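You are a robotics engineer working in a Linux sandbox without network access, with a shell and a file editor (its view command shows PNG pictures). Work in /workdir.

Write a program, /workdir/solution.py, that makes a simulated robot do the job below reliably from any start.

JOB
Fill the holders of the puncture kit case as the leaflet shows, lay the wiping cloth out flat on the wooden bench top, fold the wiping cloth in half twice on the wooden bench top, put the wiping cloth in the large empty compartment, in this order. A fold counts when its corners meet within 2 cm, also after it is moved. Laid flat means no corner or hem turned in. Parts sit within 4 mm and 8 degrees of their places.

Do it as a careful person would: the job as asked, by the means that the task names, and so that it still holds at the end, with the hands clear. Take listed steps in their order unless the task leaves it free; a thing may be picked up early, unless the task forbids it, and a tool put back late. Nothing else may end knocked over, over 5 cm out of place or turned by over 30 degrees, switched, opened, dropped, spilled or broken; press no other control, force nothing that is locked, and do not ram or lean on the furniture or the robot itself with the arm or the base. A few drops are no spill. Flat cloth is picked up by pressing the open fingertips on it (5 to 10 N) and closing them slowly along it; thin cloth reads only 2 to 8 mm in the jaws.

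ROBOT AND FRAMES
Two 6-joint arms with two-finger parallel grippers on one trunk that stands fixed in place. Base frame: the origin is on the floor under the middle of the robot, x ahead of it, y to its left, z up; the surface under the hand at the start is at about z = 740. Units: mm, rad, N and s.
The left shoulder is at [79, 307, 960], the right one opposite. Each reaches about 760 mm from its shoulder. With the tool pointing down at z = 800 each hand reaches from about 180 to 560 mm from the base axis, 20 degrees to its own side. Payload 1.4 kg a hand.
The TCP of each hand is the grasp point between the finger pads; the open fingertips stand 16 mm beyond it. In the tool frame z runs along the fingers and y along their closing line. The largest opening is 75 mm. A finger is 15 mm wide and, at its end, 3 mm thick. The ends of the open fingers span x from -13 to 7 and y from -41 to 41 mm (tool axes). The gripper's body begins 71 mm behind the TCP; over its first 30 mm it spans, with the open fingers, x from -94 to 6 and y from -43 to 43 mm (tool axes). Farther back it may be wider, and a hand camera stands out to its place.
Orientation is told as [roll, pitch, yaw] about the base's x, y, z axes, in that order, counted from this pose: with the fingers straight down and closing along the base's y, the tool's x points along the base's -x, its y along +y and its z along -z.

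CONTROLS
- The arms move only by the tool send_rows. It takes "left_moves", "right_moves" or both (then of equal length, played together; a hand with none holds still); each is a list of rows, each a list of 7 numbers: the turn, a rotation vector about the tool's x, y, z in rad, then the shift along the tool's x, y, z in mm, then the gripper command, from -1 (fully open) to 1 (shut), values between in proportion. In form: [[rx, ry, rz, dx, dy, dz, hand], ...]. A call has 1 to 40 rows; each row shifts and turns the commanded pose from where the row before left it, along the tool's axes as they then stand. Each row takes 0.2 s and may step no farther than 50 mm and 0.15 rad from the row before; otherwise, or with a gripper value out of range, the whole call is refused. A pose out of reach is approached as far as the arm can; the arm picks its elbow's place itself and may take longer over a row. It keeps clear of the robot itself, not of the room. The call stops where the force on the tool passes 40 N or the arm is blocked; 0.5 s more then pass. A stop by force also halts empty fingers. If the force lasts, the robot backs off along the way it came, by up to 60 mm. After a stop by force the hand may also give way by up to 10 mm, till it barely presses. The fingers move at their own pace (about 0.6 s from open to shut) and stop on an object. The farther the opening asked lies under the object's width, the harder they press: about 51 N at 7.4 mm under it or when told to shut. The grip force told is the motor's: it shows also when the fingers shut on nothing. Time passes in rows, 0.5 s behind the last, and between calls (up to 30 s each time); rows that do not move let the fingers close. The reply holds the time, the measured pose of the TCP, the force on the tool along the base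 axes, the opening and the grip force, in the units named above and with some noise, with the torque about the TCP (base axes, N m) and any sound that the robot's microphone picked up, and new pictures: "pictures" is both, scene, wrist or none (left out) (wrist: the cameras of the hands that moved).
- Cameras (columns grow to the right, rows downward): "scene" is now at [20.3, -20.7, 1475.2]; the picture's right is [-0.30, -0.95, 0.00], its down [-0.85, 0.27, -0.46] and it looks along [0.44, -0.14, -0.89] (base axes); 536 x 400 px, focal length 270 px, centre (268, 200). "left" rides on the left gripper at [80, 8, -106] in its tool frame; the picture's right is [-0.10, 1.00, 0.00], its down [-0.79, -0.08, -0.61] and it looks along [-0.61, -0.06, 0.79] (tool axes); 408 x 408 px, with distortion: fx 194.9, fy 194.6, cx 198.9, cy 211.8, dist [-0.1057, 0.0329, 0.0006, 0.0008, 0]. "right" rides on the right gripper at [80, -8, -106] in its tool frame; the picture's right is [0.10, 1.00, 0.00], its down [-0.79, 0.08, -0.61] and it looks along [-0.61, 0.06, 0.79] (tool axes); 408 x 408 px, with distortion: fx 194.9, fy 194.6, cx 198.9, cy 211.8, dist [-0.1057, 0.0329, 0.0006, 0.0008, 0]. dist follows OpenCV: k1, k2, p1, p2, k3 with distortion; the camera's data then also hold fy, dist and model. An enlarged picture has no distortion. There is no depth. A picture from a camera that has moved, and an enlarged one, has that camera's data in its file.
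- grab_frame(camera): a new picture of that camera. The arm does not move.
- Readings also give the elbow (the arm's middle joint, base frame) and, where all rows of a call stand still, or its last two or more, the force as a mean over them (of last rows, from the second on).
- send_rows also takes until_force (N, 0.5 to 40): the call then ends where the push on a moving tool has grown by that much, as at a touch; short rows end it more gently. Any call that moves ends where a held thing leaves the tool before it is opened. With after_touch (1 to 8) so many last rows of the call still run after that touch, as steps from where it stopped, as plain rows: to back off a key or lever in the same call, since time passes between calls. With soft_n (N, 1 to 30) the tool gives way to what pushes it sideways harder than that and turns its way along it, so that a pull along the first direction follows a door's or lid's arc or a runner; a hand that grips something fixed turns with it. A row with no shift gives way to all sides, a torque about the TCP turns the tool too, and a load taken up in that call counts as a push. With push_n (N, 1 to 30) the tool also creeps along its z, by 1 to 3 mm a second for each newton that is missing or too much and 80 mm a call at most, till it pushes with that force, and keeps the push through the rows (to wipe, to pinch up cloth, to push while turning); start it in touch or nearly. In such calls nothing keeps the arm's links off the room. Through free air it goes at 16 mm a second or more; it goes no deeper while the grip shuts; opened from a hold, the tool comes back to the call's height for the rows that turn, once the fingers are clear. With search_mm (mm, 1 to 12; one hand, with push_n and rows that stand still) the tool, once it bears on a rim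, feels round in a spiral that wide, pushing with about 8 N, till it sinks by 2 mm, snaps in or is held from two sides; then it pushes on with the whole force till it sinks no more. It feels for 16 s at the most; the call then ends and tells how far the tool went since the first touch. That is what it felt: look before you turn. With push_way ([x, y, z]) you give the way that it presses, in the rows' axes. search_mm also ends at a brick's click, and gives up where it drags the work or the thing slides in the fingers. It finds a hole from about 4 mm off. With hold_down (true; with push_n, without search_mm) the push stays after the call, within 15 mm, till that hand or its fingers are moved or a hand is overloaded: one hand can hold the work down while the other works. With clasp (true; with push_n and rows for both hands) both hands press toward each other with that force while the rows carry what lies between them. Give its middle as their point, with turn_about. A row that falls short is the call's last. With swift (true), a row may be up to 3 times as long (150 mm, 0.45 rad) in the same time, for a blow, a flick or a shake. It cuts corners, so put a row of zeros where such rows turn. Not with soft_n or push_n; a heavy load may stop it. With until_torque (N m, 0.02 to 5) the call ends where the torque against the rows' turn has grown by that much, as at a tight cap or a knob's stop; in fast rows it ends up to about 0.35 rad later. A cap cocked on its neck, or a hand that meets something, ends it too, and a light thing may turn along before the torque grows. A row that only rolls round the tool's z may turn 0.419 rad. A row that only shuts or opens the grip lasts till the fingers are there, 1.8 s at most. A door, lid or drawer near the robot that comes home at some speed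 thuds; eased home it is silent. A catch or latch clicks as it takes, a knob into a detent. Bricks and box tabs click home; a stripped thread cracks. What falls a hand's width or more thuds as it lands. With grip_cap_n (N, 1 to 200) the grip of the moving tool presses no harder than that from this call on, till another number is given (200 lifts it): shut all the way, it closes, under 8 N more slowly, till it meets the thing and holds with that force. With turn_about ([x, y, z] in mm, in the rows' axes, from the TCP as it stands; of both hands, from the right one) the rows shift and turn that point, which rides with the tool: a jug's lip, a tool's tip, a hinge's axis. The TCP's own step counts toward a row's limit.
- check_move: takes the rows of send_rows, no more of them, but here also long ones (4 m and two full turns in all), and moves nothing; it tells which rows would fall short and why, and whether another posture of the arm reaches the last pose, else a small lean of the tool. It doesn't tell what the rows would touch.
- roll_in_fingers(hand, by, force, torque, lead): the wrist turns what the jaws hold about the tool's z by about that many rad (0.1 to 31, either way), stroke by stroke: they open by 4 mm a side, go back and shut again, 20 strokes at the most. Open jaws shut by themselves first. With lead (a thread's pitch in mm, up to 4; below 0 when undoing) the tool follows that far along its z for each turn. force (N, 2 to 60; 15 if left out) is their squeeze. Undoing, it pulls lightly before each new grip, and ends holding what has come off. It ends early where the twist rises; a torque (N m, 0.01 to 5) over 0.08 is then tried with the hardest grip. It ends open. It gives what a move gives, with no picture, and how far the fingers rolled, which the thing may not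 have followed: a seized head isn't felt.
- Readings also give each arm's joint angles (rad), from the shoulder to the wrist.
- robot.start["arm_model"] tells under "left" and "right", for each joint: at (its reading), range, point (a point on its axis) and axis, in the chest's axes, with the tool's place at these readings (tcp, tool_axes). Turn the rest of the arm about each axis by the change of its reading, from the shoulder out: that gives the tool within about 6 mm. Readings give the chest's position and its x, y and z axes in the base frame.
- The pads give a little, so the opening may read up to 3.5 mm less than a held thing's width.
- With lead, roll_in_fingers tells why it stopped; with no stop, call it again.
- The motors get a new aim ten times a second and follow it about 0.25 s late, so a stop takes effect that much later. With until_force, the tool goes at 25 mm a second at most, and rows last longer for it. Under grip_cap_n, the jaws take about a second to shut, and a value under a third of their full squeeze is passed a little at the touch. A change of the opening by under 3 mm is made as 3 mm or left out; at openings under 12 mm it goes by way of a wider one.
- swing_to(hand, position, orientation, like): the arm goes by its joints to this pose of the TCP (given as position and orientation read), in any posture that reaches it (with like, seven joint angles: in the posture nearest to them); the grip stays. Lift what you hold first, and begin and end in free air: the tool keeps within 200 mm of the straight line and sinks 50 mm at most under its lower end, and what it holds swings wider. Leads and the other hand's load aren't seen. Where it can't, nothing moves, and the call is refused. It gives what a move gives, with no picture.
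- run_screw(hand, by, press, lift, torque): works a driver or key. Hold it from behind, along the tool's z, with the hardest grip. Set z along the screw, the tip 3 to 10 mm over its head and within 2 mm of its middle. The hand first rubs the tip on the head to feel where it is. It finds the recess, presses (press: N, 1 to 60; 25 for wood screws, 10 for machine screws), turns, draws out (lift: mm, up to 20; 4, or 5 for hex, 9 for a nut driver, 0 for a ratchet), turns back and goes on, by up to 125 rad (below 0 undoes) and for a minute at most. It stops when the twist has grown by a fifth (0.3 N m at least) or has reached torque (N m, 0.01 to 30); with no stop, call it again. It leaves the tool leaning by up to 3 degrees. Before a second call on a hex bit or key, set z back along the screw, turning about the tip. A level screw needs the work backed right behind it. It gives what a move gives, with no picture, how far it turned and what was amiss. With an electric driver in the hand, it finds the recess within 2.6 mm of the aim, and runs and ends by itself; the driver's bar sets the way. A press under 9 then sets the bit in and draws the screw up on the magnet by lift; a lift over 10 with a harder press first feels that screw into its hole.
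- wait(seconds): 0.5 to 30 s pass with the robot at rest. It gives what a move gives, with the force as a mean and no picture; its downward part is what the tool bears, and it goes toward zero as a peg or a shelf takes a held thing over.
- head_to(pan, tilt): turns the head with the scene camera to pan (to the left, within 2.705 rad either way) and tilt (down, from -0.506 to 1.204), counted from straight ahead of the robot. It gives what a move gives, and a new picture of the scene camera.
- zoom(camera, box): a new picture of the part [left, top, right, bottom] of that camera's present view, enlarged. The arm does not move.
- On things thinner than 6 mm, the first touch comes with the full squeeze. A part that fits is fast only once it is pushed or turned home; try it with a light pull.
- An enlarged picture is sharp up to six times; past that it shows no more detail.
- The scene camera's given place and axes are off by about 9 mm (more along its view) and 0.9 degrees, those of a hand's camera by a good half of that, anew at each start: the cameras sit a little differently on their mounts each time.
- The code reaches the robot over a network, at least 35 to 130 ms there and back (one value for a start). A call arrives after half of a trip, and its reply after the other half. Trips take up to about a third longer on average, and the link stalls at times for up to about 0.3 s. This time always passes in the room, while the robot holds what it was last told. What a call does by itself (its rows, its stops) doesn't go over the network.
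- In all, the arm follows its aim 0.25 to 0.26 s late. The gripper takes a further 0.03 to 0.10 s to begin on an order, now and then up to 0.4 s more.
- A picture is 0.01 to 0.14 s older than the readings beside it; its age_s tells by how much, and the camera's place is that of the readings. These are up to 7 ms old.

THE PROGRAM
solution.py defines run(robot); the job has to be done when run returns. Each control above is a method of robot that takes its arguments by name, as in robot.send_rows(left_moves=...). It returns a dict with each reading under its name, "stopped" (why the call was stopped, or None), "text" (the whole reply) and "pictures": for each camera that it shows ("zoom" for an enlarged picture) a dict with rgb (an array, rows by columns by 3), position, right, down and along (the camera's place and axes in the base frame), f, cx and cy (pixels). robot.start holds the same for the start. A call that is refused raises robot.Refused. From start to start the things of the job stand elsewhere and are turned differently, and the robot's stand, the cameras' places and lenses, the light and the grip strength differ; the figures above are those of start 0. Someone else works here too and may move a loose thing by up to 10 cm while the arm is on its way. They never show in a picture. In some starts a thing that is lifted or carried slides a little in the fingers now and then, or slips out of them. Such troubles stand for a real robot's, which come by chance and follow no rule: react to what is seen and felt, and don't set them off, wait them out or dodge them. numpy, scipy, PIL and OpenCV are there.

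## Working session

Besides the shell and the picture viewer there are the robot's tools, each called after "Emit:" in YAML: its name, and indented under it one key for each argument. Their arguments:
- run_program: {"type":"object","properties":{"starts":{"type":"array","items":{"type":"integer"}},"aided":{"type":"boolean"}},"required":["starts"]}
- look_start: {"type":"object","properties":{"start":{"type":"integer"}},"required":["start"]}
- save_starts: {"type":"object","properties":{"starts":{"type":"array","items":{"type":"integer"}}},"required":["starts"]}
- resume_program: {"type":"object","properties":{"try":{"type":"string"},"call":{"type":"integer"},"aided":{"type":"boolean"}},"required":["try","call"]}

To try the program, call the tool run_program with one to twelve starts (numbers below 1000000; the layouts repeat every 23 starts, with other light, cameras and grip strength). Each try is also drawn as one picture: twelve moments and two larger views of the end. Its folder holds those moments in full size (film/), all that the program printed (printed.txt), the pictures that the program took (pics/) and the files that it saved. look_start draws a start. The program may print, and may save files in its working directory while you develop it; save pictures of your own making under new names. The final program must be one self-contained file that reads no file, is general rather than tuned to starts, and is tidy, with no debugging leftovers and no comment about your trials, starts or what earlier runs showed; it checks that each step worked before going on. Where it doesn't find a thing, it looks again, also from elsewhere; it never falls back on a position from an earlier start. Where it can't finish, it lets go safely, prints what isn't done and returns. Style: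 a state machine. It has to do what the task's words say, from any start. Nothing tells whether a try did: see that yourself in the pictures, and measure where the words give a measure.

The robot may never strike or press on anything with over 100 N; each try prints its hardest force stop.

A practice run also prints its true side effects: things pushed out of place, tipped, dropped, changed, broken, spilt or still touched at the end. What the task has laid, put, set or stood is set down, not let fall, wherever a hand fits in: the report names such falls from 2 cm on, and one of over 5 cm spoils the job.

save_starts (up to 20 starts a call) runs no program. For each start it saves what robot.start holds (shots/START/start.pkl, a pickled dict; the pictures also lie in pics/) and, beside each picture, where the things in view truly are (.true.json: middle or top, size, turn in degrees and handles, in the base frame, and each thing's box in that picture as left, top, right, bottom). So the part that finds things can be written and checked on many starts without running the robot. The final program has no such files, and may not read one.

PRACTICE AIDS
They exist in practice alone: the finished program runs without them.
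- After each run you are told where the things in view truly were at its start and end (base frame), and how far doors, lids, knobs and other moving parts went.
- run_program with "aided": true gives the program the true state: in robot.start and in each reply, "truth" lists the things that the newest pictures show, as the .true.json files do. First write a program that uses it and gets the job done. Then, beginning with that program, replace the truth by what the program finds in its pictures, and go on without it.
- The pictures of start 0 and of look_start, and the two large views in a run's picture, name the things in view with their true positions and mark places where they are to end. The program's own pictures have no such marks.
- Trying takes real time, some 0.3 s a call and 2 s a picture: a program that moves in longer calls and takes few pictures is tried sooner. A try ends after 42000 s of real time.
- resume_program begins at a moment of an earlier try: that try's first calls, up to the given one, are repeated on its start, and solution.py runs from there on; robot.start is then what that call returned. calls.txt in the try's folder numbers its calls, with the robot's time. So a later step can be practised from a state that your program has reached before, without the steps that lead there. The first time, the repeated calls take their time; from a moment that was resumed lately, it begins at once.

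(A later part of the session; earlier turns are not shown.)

```bash
cd /workdir; d=$(ls -d runs/* | tail -1); grep -v '~.*{} None' $d/printed.txt | cut -c1-420 | head -80
```

```text
[8 5s] find_case [1.0, 0.15789473684210525] 1.0
[9 5s] sight scene 1.0 2.7 [ 0.1   0.31  0.02 -3.49  0.71  1.55]
[11 9s] sight left 1.0 0.71 [  0.54   1.99   1.02 -17.09   7.78  -6.98]
[13 11s] sight left 1.0 0.75 [-0.37 -0.24 -0.26  1.28  0.19  0.35]
[15 13s] sight left 0.99 5.57 [-0.58  0.09  0.34  2.17  1.98  0.53]
[17 16s] sight left 0.98 2.35 [ 0.14  0.07  0.04  2.39 -2.48  3.05]
[19 18s] sight left 0.98 0.99 [ 0.34  0.32 -0.09 -0.95  0.57 -0.86]
[21 20s] sight left 1.0 1.51 [ 0.52 -0.01  0.06  1.1   0.48 -0.64]
[23 22s] sight left 1.0 3.81 [ 0.    0.41 -0.18 -1.86 -1.57 -1.09]
[23 22s] mount before [-0.01  0.    0.   -0.31 -2.47 -5.23]
[23 22s] mount after [ 0.   -0.01  0.01 -0.03  0.    0.02  8.05 -6.06 -2.1  -1.31  0.22 -0.23 -0.01  0.    0.   -0.45 -2.77 -5.59 -0.    0.    0.  ] 1.0
[26 30s] sight right 0.99 8.36 [ 4.02 -4.7   1.15 -4.71 41.66 14.52]
[28 32s] sight right 1.0 5.21 [ 0.03 -0.88 -0.11 -6.84 -1.21  1.8 ]
[30 34s] sight right 1.0 3.36 [-0.26 -0.07 -0.14  0.56 -0.58  3.53]
[32 37s] sight right 0.95 3.26 [-0.45 -0.27 -0.4   0.32 -2.7   1.5 ]
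[34 40s] sight right 0.99 4.16 [-0.33  0.39  0.14  0.43  2.04 -0.61]
[36 42s] sight right 1.0 6.6 [ 0.63  0.01 -0.08 -2.46  3.15  1.1 ]
[38 44s] sight right 1.0 2.72 [ 0.3   0.2  -0.35  0.58 -0.1  -0.49]
[38 44s] mount before [-0.   -0.    0.   -6.67 -7.27  1.59]
[38 44s] mount after [-0.   -0.    0.01  0.1   0.02  0.02 37.39 -6.57 -2.08  1.16 -1.05 -3.04 -0.    0.   -0.   -8.33 -8.32  1.94 -0.   -0.   -0.  ] 3.95
[39 47s] [  0.     0.01  -0.    -2.92   8.98  27.99  -0.17 460.67 -32.08] -99.46 [{'name': 'puncture kit case', 'centre': [453.0, -28.0, 751.0], 'size': [200.0, 390.0, 22.0], 'yaw': -99.0, 'tilt': 0, 'foot_top_z': [740.0, 762.0]}]
[44 53s] 2.7
[50 63s] find_case [1.0, 0.12465373961218837] 1.0
[50 63s] [  -0.13  468.04 -266.33] -97.55 [{'name': 'puncture kit case', 'centre': [460.0, -263.0, 751.0], 'size': [200.0, 390.0, 22.0], 'yaw': -97.0, 'tilt': 0, 'foot_top_z': [740.0, 762.0]}]
  ~[52 70s] lag left [ -0.13  -0.24   0.05  -2.64  -1.72 -18.67] {'until_force': 5} stopped in row 8 (left hand): the force on the tool changed by as much as was asked; the commanded pose now lies on the row's line, as far along as the tool got
[52 70s] stopped in row 8 (left hand): the force on the tool changed by as much as was asked; the commanded pose now lies on the row's line, as far along as the tool got [ 299.24 -101.86  758.79] [-0.3  0.8  0.6]
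  ~[53 72s] lag left [ 0.06 -0.11  0.06  0.11 -0.13  1.7 ] {'push_n': 5} None
[53 72s] [ 299.13 -101.95  757.11] [ 1.1 -0.3  3.7]
[54 73s] [ 299.54 -101.65  757.  ] [-0.3  1.5  4.2]
[55 74s] [298.53 -96.77 761.88] [-3.   4.2 -0.8]
  ~[57 78s] lag left [  0.22  -0.74   0.21  -6.11  -0.35 -46.02] {'until_force': 5} stopped in row 3 (left hand): the force on the tool changed by as much as was asked; the commanded pose now lies on the row's line, as far along as the tool got
[57 78s] stopped in row 3 (left hand): the force on the tool changed by as much as was asked; the commanded pose now lies on the row's line, as far along as the tool got [451.97  -1.58 786.33] [-2.7  2.6 -0.9]
  ~[58 79s] lag left [-0.01 -0.4  -0.05 -3.44 -0.19  9.57] {'push_n': 5} None
[58 79s] [455.22  -4.33 777.11] [-0.5  0.  -0.6]
[59 80s] [455.22  -4.34 777.21] [-0.1 -0.1  0. ]
[60 81s] [448.82  -0.02 775.76] [ 6.7 -4.9 -0.8]
[61 81s] 180 0 {'stopped': None, 'every row is in reach': '', 'pictures': {}} every row is in reach
[62 81s] 210 0 {'stopped': None, 'every row is in reach': '', 'pictures': {}} every row is in reach
[63 81s] 180 -1 {'stopped': None, 'left hand would fall short': "row 1 (row 1: the arm would meet the robot's body; short by 19.0 mm and 0.035 rad; no clear posture reaches the last pose from here; it does with the tool turned by [-0.279, 0.436, 0.0] rad about the base axes)", 'pictures': {}} left hand would fall short: row 1 (row 1: the arm would meet the robot's body; short by 19.0 mm and 0.035 rad; no clear postur
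[64 81s] 160 -1.6 {'stopped': None, 'left hand would fall short': "row 1 (row 1: the arm would meet the robot's body; short by 44.0 mm and 0.157 rad; no clear posture reaches the last pose from here)", 'pictures': {}} left hand would fall short: row 1 (row 1: the arm would meet the robot's body; short by 44.0 mm and 0.157 rad; no clear posture reaches the last pose from here)
[65 81s] 130 -1.6 {'stopped': None, 'left hand would fall short': "row 1 (row 1: the arm would meet the robot's body; short by 74.0 mm and 0.227 rad; no clear posture reaches the last pose from here)", 'pictures': {}} left hand would fall short: row 1 (row 1: the arm would meet the robot's body; short by 74.0 mm and 0.227 rad; no clear posture reaches the last pose from here)
[66 81s] 800 0 {'stopped': None, 'left hand would fall short': "row 1 (row 1: the arm can't take that pose from this posture; short by 328.0 mm and 0.576 rad; no clear posture reaches the last pose from here)", 'pictures': {}} left hand would fall short: row 1 (row 1: the arm can't take that pose from this posture; short by 328.0 mm and 0.576 rad; no clear posture reaches the last pose from here)
  ~[69 91s] lag right [ -0.06   0.92   0.25   1.46   0.58 -17.  ] {'until_force': 5} stopped in row 8 (right hand): the force on the tool changed by as much as was asked; the commanded pose now lies on the row's line, as far along as the tool got
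[69 91s] stopped in row 8 (right hand): the force on the tool changed by as much as was asked; the commanded pose now lies on the row's line, as far along as the tool got [ 295.71 -102.7   756.72] [-1.3 -0.2 -0.6]
  ~[70 92s] lag right [-0.13 -0.17 -0.05 -0.95 -0.03  1.73] {'push_n': 5} None
[70 92s] [ 296.67 -101.89  755.13] [-1.2 -1.5  7. ]
[71 94s] [ 296.67 -101.89  755.13] [-1.8 -0.8  7. ]
[72 94s] [ 298.66 -101.65  769.91] [ 1.3  1.7 -1.4]
  ~[74 98s] lag right [ -0.41  -0.83  -0.31 -11.55   0.7  -48.11] {'until_force': 5} stopped in row 1 (right hand): the force on the tool changed by as much as was asked; the commanded pose now lies on the row's line, as far along as the tool got
[74 98s] stopped in row 1 (right hand): the force on the tool changed by as much as was asked; the commanded pose now lies on the row's line, as far along as the tool got [449.9    1.91 788.95] [-1.6 -1.4  1.1]
  ~[75 100s] lag right [ 0.03  0.06  0.11 -0.11 -1.09 12.7 ] {'push_n': 5} None
[75 100s] [452.95   2.88 776.63] [ 0.6  1.3 -0.3]
[76 101s] [452.87   2.87 776.55] [-1.1 -1.5 -0.3]
[77 102s] [450.8    1.48 777.3 ] [1.3 0.8 0.1]
                                                                                                                                                                                                                                                                                                                                                                                                                                    
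```

```bash
cd /workdir && wc -l src/*.py dev/*.py && cat dev/build.sh && cat src/00_head.py src/10_arm.py
```

```text
   72 src/00_head.py
   69 src/10_arm.py
  151 src/20_view.py
  134 src/30_case.py
  125 src/60_calib.py
  177 src/70_rig.py
   60 src/80_job.py
   37 dev/armfit.py
   29 dev/armfit2.py
   38 dev/armfit3.py
   32 dev/ba.py
   87 dev/base0.py
   87 dev/casefit.py
   31 dev/debug.py
   26 dev/e1.py
   44 dev/fing.py
   23 dev/k0.py
   16 dev/montage.py
   13 dev/t.py
 1251 total
#!/bin/bash
# usage: build.sh [experiment.py]  (debug build)
cd /workdir; cat src/*.py dev/debug.py $@ > solution.py; python3 -m py_compile solution.py
"""Pack a puncture kit: fill the holders, then spread, fold and stow the wiping cloth.

Lengths are in mm and angles in rad. A pose is a 4 x 4 matrix in the base frame.
"""
from copy import copy
from functools import cached_property

import cv2
import numpy as np
from scipy import ndimage
from scipy.spatial.transform import Rotation

HANDS = ("left", "right")
BENCH_Z = 740.0
EX, EY, EZ = np.eye(3)


# ----------------------------------------------------------------------------- geometry

def unit(v):
    v = np.asarray(v, float)
    return v / (np.linalg.norm(v, axis=-1, keepdims=True) + 1e-12)


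def wrap(angle):
    return (angle + np.pi) % (2 * np.pi) - np.pi


def heading(v):
    return np.arctan2(v[1], v[0])


def rot(v):
    return cv2.Rodrigues(np.array(v, float))[0]


def rotvec(R):
    return Rotation.from_matrix(R).as_rotvec()


def pose(R, p):
    T = np.eye(4)
    T[:3, :3], T[:3, 3] = R, p
    return T


def inverse(T):
    return pose(T[:3, :3].T, -T[:3, :3].T @ T[:3, 3])


def apply(T, points):
    return np.asarray(points, float) @ T[:3, :3].T + T[:3, 3]


def shifted(T, by):
    return pose(T[:3, :3], T[:3, 3] + by)


def stepped(T, step):
    """T after a step (turn, shift) along its own axes."""
    return T @ pose(rot(step[:3]), step[3:])


def step_between(A, B):
    D = inverse(A) @ B
    return np.r_[rotvec(D[:3, :3]), D[:3, 3]]


def circle(radius, z, count=32):
    a = np.arange(count) * 2 * np.pi / count
    return np.c_[radius * np.cos(a), radius * np.sin(a), np.full(count, float(z))]


# ----------------------------------------------------------------------------- the arms

DOWN = np.diag([-1.0, 1.0, -1.0])
SIDE = {"left": 1, "right": -1}
ARM_BASE = {hand: np.array([60.0, 300.0 * side, 960.0]) for hand, side in SIDE.items()}
LINKS = np.array([[0, 0, 0], [20, 0, 0], [0, 0, 264], [245, 0, 60], [74, 0, 0], [0, 0, 0]], float)
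JOINT_AXES = (EZ, EY, EY, EY, EZ, EX)
FLANGE = pose(rot(EY * np.pi / 2), [166.3, 0, -44])
JOINT_RANGE = np.array([[-2.5, 2.5], [-1.53, 2.05], [-1.12, 1.48],
                        [-1.53, 1.53], [-1.53, 1.53], [-2.05, 2.05]])
DECK = np.array([[x, y, 890.0] for x in (-70, 158) for y in (-415, 415)])  # carries the arms
FINGERTIP = np.array([7.0, 1.7, 15.5])  # in the tool frame, y counted from the pad
FINGER = [np.array([[7, 0, 16], [7, 3.2, 16], [-4, 0, 16], [-4, 3.2, 16],
                    [6, 0, -17], [6, 10.5, -17], [-38, 0, -17], [-38, 10.5, -17]], float),
          np.array([[6, 0, -17], [6, 10.5, -17], [-38, 0, -17], [-38, 10.5, -17],
                    [6, 0, -68], [6, 32, -68], [-80, 0, -68], [-80, 32, -68]], float)]
PALM = np.array([[x, y, z] for x in (-94, 6) for y in (-50, 50) for z in (-62, -125)], float)


def link_frames(hand, q, links=LINKS):
    """The frames of an arm's six links and of its tool."""
    frames = [pose(np.eye(3), ARM_BASE[hand])]
    for axis, angle, link in zip(JOINT_AXES, q, links):
        frames.append(frames[-1] @ pose(rot(axis * angle), link))
    return frames[1:] + [frames[-1] @ FLANGE]


def joints(hand, T):
    """Joint angles for a tool pose; beyond reach, those of the stretched arm."""
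    wrist = apply(T, [-44, 0, -166.3]) - ARM_BASE[hand]
    swing = heading(wrist)
    axes = rot(-EZ * swing) @ T[:3, :3]
    yaw, pitch = np.arcsin(np.clip(axes[1, 2], -1, 1)), np.arctan2(-axes[2, 2], axes[0, 2])
    if pitch < -np.pi / 2:
        pitch += 2 * np.pi
    out = np.hypot(wrist[0], wrist[1]) - 74 * np.cos(pitch) - 20
    up = wrist[2] + 74 * np.sin(pitch)
    upper, fore = 264.0, np.hypot(245, 60)
    bend = np.arccos(np.clip((out ** 2 + up ** 2 - upper ** 2 - fore ** 2) / (2 * upper * fore), -1, 1))
    shoulder = np.arctan2(out, up) - np.arctan2(fore * np.sin(bend), upper + fore * np.cos(bend))
    elbow = bend + np.arctan2(60, 245) - np.pi / 2
    rest = (rot(EY * pitch) @ rot(EZ * yaw)).T @ axes
    return np.array([swing, shoulder, elbow, pitch - shoulder - elbow, yaw,
                     np.arctan2(rest[2, 1], rest[1, 1])])


def reach_margin(hand, T):
    """How far the tightest joint is from its limit; negative when the pose is out of reach."""
    q = joints(hand, T)
    return min((q - JOINT_RANGE[:, 0]).min(), (JOINT_RANGE[:, 1] - q).min())


def bearing(hand, point):
    return heading(np.asarray(point)[:2] - ARM_BASE[hand][:2])


def tool_pose(point, yaw, tilt=0.0, toward=None):
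    """Fingers down and turned by yaw, then tilted so that they point toward a heading."""
    lean = rot(rot(EZ * (yaw if toward is None else toward)) @ EY * -tilt)
    return pose(lean @ rot(EZ * yaw) @ DOWN, point)


def finger_solids(opening):
    return [(solid + EY * opening / 2) * [1, side, 1] for solid in FINGER for side in (-1, 1)]


PARKED = {hand: tool_pose([270, 320 * side, 1130], 0.1 * side, 0.6) for hand, side in SIDE.items()}
```

```bash
cd /workdir && cat src/20_view.py src/30_case.py
```

```text
# ----------------------------------------------------------------------------- pictures

class View:
    """A picture with its camera's lens and pose."""

    def __init__(self, picture):
        self.rgb = np.asarray(picture["rgb"], np.float32)
        self.focal = np.array([picture["f"], picture.get("fy", picture["f"])])
        self.centre = np.array([picture["cx"], picture["cy"]]) - 0.5
        self.dist = np.asarray(picture.get("dist", np.zeros(5)), float)
        u, _, vt = np.linalg.svd(np.c_[picture["right"], picture["down"], picture["along"]])
        self.told = pose(u @ vt, picture["position"])
        self.pose = self.told
        self.size = np.array(self.rgb.shape[1::-1])
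        self.clear = np.ones(self.rgb.shape[:2], np.float32)
        self.smooth = cv2.GaussianBlur(self.rgb, (0, 0), 0.8)

    def project(self, points):
        local = (points - self.pose[:3, 3]) @ self.pose[:3, :3]
        xy = np.clip(local[..., :2] / np.maximum(local[..., 2:], 1.0), -8, 8)
        if self.dist.any():
            k1, k2, p1, p2 = self.dist[:4]
            r2 = (xy ** 2).sum(-1, keepdims=True)
            skew = 2 * (xy @ [p2, p1])[..., None]
            xy = xy * (1 + k1 * r2 + k2 * r2 ** 2 + skew) + r2 * [p2, p1]
        return xy * self.focal + self.centre

    def on_level(self, pixels, z):
        """The points at height z that these pixels show."""
        xy = (np.asarray(pixels, float) - self.centre) / self.focal
        if self.dist.any():
            xy = cv2.undistortPoints(xy.reshape(-1, 1, 2), np.eye(3), self.dist).reshape(xy.shape)
        rays = xy @ self.pose[:3, :2].T + self.pose[:3, 2]
        return self.pose[:3, 3] + rays * (z - self.pose[2, 3]) / np.minimum(rays[..., 2:], -0.02)

    def scale_at(self, point):
        """Pixels per mm."""
        return self.focal[0] / max((point - self.pose[:3, 3]) @ self.pose[:3, 2], 50.0)

    def shows(self, pixels, margin=3):
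        inside = ((pixels > margin) & (pixels < self.size - 1 - margin)).all(-1)
        return inside & (sample(self.clear, pixels) > 0.99)

    def faces(self, points):
        return (points - self.pose[:3, 3]) @ self.pose[:3, 2] > 30

    def cover(self, solids, margin=0):
        """A mask of where convex solids appear."""
        mask = np.zeros(self.rgb.shape[:2], np.uint8)
        for solid in solids:
            hull = cv2.convexHull(np.round(self.project(solid)).astype(np.int32))
            cv2.fillConvexPoly(mask, hull, 1)
            if margin:
                cv2.polylines(mask, [hull], True, 1, 2 * margin + 1)
        return mask > 0

    def hide(self, solids, margin=3):
        self.clear[self.cover(solids, margin)] = 0

    @cached_property
    def blueness(self):
        return (self.smooth[..., 2] - self.smooth[..., 0]) / (self.smooth.sum(-1) + 45)

    @cached_property
    def light(self):
        return cv2.GaussianBlur(((self.rgb[..., 1:] / 255) ** 2.2).mean(-1), (0, 0), 0.8)


def sample(image, pixels):
    """Interpolated values of an image at an array of (column, row) places."""
    grid = np.asarray(pixels, np.float32)
    if grid.size == 0:
        return np.zeros(grid.shape[:-1] + image.shape[2:], np.float32)
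    values = cv2.remap(image, grid if grid.ndim == 3 else grid.reshape(-1, 1, 2), None,
                       cv2.INTER_LINEAR, borderMode=cv2.BORDER_REPLICATE)
    return values.reshape(grid.shape[:-1] + image.shape[2:])


def profiles(image, pixels, normals, offsets):
    return sample(image, pixels[:, None] + normals[:, None] * offsets[..., None])


def peaks(scores, offsets):
    """For each row of scores, the offset and the height of its highest point."""
    at = np.clip(scores.argmax(1), 1, len(offsets) - 2)
    before, top, after = (scores[np.arange(len(at)), at + k] for k in (-1, 0, 1))
    fine = np.clip(0.5 * (before - after) / np.minimum(before - 2 * top + after, -1e-6), -1, 1)
    height = np.where((top >= before) & (top >= after), top, 0.0)
    return offsets[at] + fine * (offsets[1] - offsets[0]), height


def outline(view, T, solid, spacing=4.0):
    """Points along the outline of a convex solid: on the solid, in the picture, outward normals."""
    pixels = view.project(apply(T, solid))
    hull = cv2.convexHull(pixels.astype(np.float32), returnPoints=False).ravel()
    hull = np.r_[hull, hull[0]]
    sides = np.diff(pixels[hull], axis=0)
    run = np.r_[0, np.cumsum(np.linalg.norm(sides, axis=1) + 1e-6)]
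    count = int(np.clip(run[-1] / spacing, 12, 500))
    at = (np.arange(count) + 0.5) * run[-1] / count
    points = np.stack([np.interp(at, run, solid[hull, k]) for k in range(3)], 1)
    normals = unit(sides[np.searchsorted(run, at) - 1]) @ [[0, -1], [1, 0]]
    return points, view.project(apply(T, points)), normals


class Edges:
    """Model points with the places across their edges at which a view shows them."""

    def __init__(self, view, points, normals, seen, weights):
        keep = weights > 0
        self.view, self.sought = view, len(points)
        self.points, self.normals = points[keep], normals[keep]
        self.seen, self.weights = seen[keep], weights[keep]

    def errors(self, T):
        return ((self.view.project(apply(T, self.points)) - self.seen) * self.normals).sum(1)


def solve_pose(T, edges, prior, prior_info, tolerance):
    """Robust least squares for a pose; gives it with the information that the edges hold."""
    def errors(at):
        return np.concatenate([e.errors(at) for e in edges])

    weights = np.concatenate([e.weights for e in edges])
    nudges = np.diag([1e-4] * 3 + [1e-2] * 3)
    for limit in (2.0 * tolerance, 1.4 * tolerance, tolerance):
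        error = errors(T)
        slope = np.stack([(errors(stepped(T, n)) - error) / n.sum() for n in nudges], 1)
        weighted = slope.T * (weights / (1 + (error / limit) ** 2) ** 2 / max(tolerance, 1.0) ** 2)
        info = weighted @ slope
        pull = weighted @ error + prior_info @ step_between(prior, T)
        T = stepped(T, -np.linalg.solve(info + prior_info, pull))
    return T, info


def agreement(T, edges, tolerance=1.5):
    """How many of the model's points lie on an edge, and how many were sought."""
    return sum((np.abs(e.errors(T)) < tolerance).sum() for e in edges), sum(e.sought for e in edges)


def spread_info(turn, shift):
    return np.diag(1.0 / np.r_[np.broadcast_to(turn, 3), np.broadcast_to(shift, 3)] ** 2)


def level_grid(centre, half, pitch, z):
    """A square of points at height z: rows run along x, columns along y."""
    steps = np.arange(-half, half + pitch / 2, pitch)
    x, y = np.meshgrid(centre[0] + steps, centre[1] + steps, indexing="ij")
    return np.stack([x, y, np.full_like(x, z)], -1)


# ----------------------------------------------------------------------------- the case
# Its frame lies on the bench under its middle, with x toward the large compartment.

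CASE_HALF = np.array([195.0, 100.0])
CASE_FLOOR, CASE_HEIGHT = 4.0, 22.0
DIVIDER_X, SLOT_X, RING_X, COMPARTMENT_X = -2.0, -66.3, -158.1, 95.5
# y, half width, half length, wall height
SLOTS = [(69, 10.1, 53.0, 6.5), (23, 10.1, 53.0, 6.5), (-23, 11.4, 44.0, 9.7), (-69, 11.4, 44.0, 9.7)]
RINGS = [(61, 23.25), (-9, 16.5), (-68, 13.5)]  # y, inner radius
WALL, RING_HEIGHT, FINGER_GAP = 3.8, 6.6, 16.0


def case_shell():
    rings = []
    for inset, z in ((3, 3), (1.3, 5), (0, 10), (0, 20), (0.8, 21.6)):
        corner = circle(12 - inset, z) @ rot(EZ * 0.001).T
        rings.append(corner + np.sign(corner) * [*(CASE_HALF - 12), 0])
    return np.concatenate(rings)


def case_walls():
    """Points on the upright faces inside the case: x, y, normal x, normal y, height."""
    rows = []

    def face(start, end, normal, height, count):
        rows.extend([*p, *normal, height] for p in np.linspace(start, end, count))

    for y, width, length, height in SLOTS:
        for end in (-1, 1):
            gap, inner, outer = (SLOT_X + end * d for d in (FINGER_GAP + 3, length, length + WALL))
            face((inner, y - 8), (inner, y + 8), (-end, 0), height, 6)
            face((outer, y - 11), (outer, y + 11), (end, 0), height, 8)
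            for side in (-1, 1):
                near, far = y + side * width, y + side * (width + WALL)
                face((gap, near), (inner - 3 * end, near), (0, -side), height, 9)
                face((gap, far), (inner, far), (0, side), height, 10)
    for y, radius in RINGS:
        for out in circle(1, 0, 40)[:, :2]:
            rows.append([*((RING_X, y) + out * radius), *-out, RING_HEIGHT])
            rows.append([*((RING_X, y) + out * (radius + WALL)), *out, RING_HEIGHT])
    for end in (-1, 1):
        x = DIVIDER_X + end * WALL / 2
        face((x, -88), (x, 88), (end, 0), 17.1, 40)
    return np.array(rows, float)


CASE_SHELL, CASE_WALLS = case_shell(), case_walls()


def shell_edges(view, T, reach):
    """The case's outline: blue inside, wood outside."""
    points, pixels, normals = outline(view, T, CASE_SHELL, 5.0)
    keep = view.shows(pixels) & view.faces(apply(T, points))
    points, pixels, normals = points[keep], pixels[keep], normals[keep]
    offsets = np.arange(-reach - 1, reach + 1.5)
    blue = np.clip(view.blueness, -0.12, 0.12)
    inside, outside = (profiles(blue, pixels, normals, offsets + d) for d in (-2, 2))
    found, height = peaks(np.minimum(inside, -outside) + 0.3 * (inside - outside), offsets)
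    return Edges(view, points, normals, pixels + normals * found[:, None], (height > 0.05) * 0.2)


def wall_edges(view, T, reach):
    """The walls inside the case: dark bands between their lit tops and the floor."""
    foot = np.c_[CASE_WALLS[:, :2], np.full(len(CASE_WALLS), CASE_FLOOR)]
    top = foot + EZ * CASE_WALLS[:, 4:]
    facing = np.c_[CASE_WALLS[:, 2:4], np.zeros(len(top))]
    at_top, at_foot, along = (view.project(apply(T, p)) for p in (top, foot, top + np.cross(EZ, facing)))
    normals = unit(along - at_top) @ [[0, -1], [1, 0]]
    width = ((at_foot - at_top) * normals).sum(1)
    normals, width = normals * np.sign(width)[:, None], np.abs(width)
    eye = apply(inverse(T), view.pose[:3, 3])
    keep = ((((eye - top) * facing).sum(1) > 0) & (width > 0.5) & view.faces(apply(T, top))
            & view.shows(at_top) & view.shows(at_foot))
    top, foot, normals, width = top[keep], foot[keep], normals[keep], width[keep, None]
    middle = (at_top + at_foot)[keep] / 2

    offsets = np.arange(-reach - 1, reach + 1.2, 0.5)
    half = np.maximum(width / 2, 1.3)
    above, upper, lower, below = (profiles(view.light, middle, normals, offsets + d)
                                  for d in (-half - 1, 1 - half, half - 1, half + 1))
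    found, height = peaks(above - upper + np.clip(7.5 - width, 0.3, 1) * (below - lower), offsets)
    beside = found[:, None] + np.c_[-half - 2, half + 2]
    contrast = height / (profiles(view.light, middle, normals, beside).mean(1) + 0.02)
    contrast *= (profiles(view.blueness, middle, normals, beside) > 0.03).all(1)
    points = np.where(width > 6.5, top, (top + foot) / 2)
    seen = view.project(apply(T, points)) + normals * found[:, None]
    return Edges(view, points, normals, seen, np.clip((contrast - 0.09) / 0.3, 0, 1))


def fit_case(view, guess, rough=()):
    """The case's pose in a view, its information, and the share of its walls that were found."""
    T, loose = guess, spread_info(0.1, 30)
    for reach in rough:
        T, _ = solve_pose(T, [shell_edges(view, T, reach)], guess, loose / 10, reach / 2)
    for reach in (6, 4, 3, 2, 2):
        edges = [wall_edges(view, T, reach), shell_edges(view, T, reach)]
        T, info = solve_pose(T, edges, guess, loose, reach / 3)
    good, sought = agreement(T, edges[:1], 1.0)
    return T, info, good / max(sought, 80)


def fit_case_widely(view, guess, turn):
    """As fit_case, when the camera may be turned by that much from where it is thought to be."""
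    best = None
    for about in ((0, 0), (1, 0), (-1, 0), (0, 1), (0, -1), (1, 1), (1, -1), (-1, 1), (-1, -1)):
        start = stepped(view.pose, np.r_[about, 0, 0, 0, 0] * turn) @ inverse(view.pose) @ guess
        for rough in ((), (30, 30, 20, 20, 12, 8, 6)):
            fit = fit_case(view, start, rough)
            if best is None or fit[2] > best[2]:
                best = fit
            if best[2] > 0.85:
                return fit_case(view, best[0])
    return fit_case(view, best[0])


def spot_case(view):
    """The rough pose of a blue rectangle of the case's size, either way round, or None."""
    pitch = 5.0
    grid = level_grid((500, -100), 750, pitch, BENCH_Z + 15)
    pixels = view.project(grid)
    blue = np.clip((sample(view.blueness, pixels) - 0.05) / 0.1, -1, 1) * view.shows(pixels)
    blue[grid[..., 0] < 60] = 0
    patch = level_grid((0, 0), 250, pitch, 0)
    best, found = 0.45, None
    for yaw in np.radians(np.arange(-90, 90, 2)):
        beyond = (np.abs(patch @ rot(EZ * yaw))[..., :2] - CASE_HALF).max(-1)
        kernel = (2.0 * (beyond < 0) - (beyond < 25)).astype(np.float32)
        score = cv2.filter2D(blue.astype(np.float32), -1, kernel, borderType=cv2.BORDER_CONSTANT)
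        if score.max() > best * np.abs(kernel).sum():
            best = score.max() / np.abs(kernel).sum()
            found = pose(rot(EZ * yaw), [*grid.reshape(-1, 3)[score.argmax(), :2], BENCH_Z])
    return found
```

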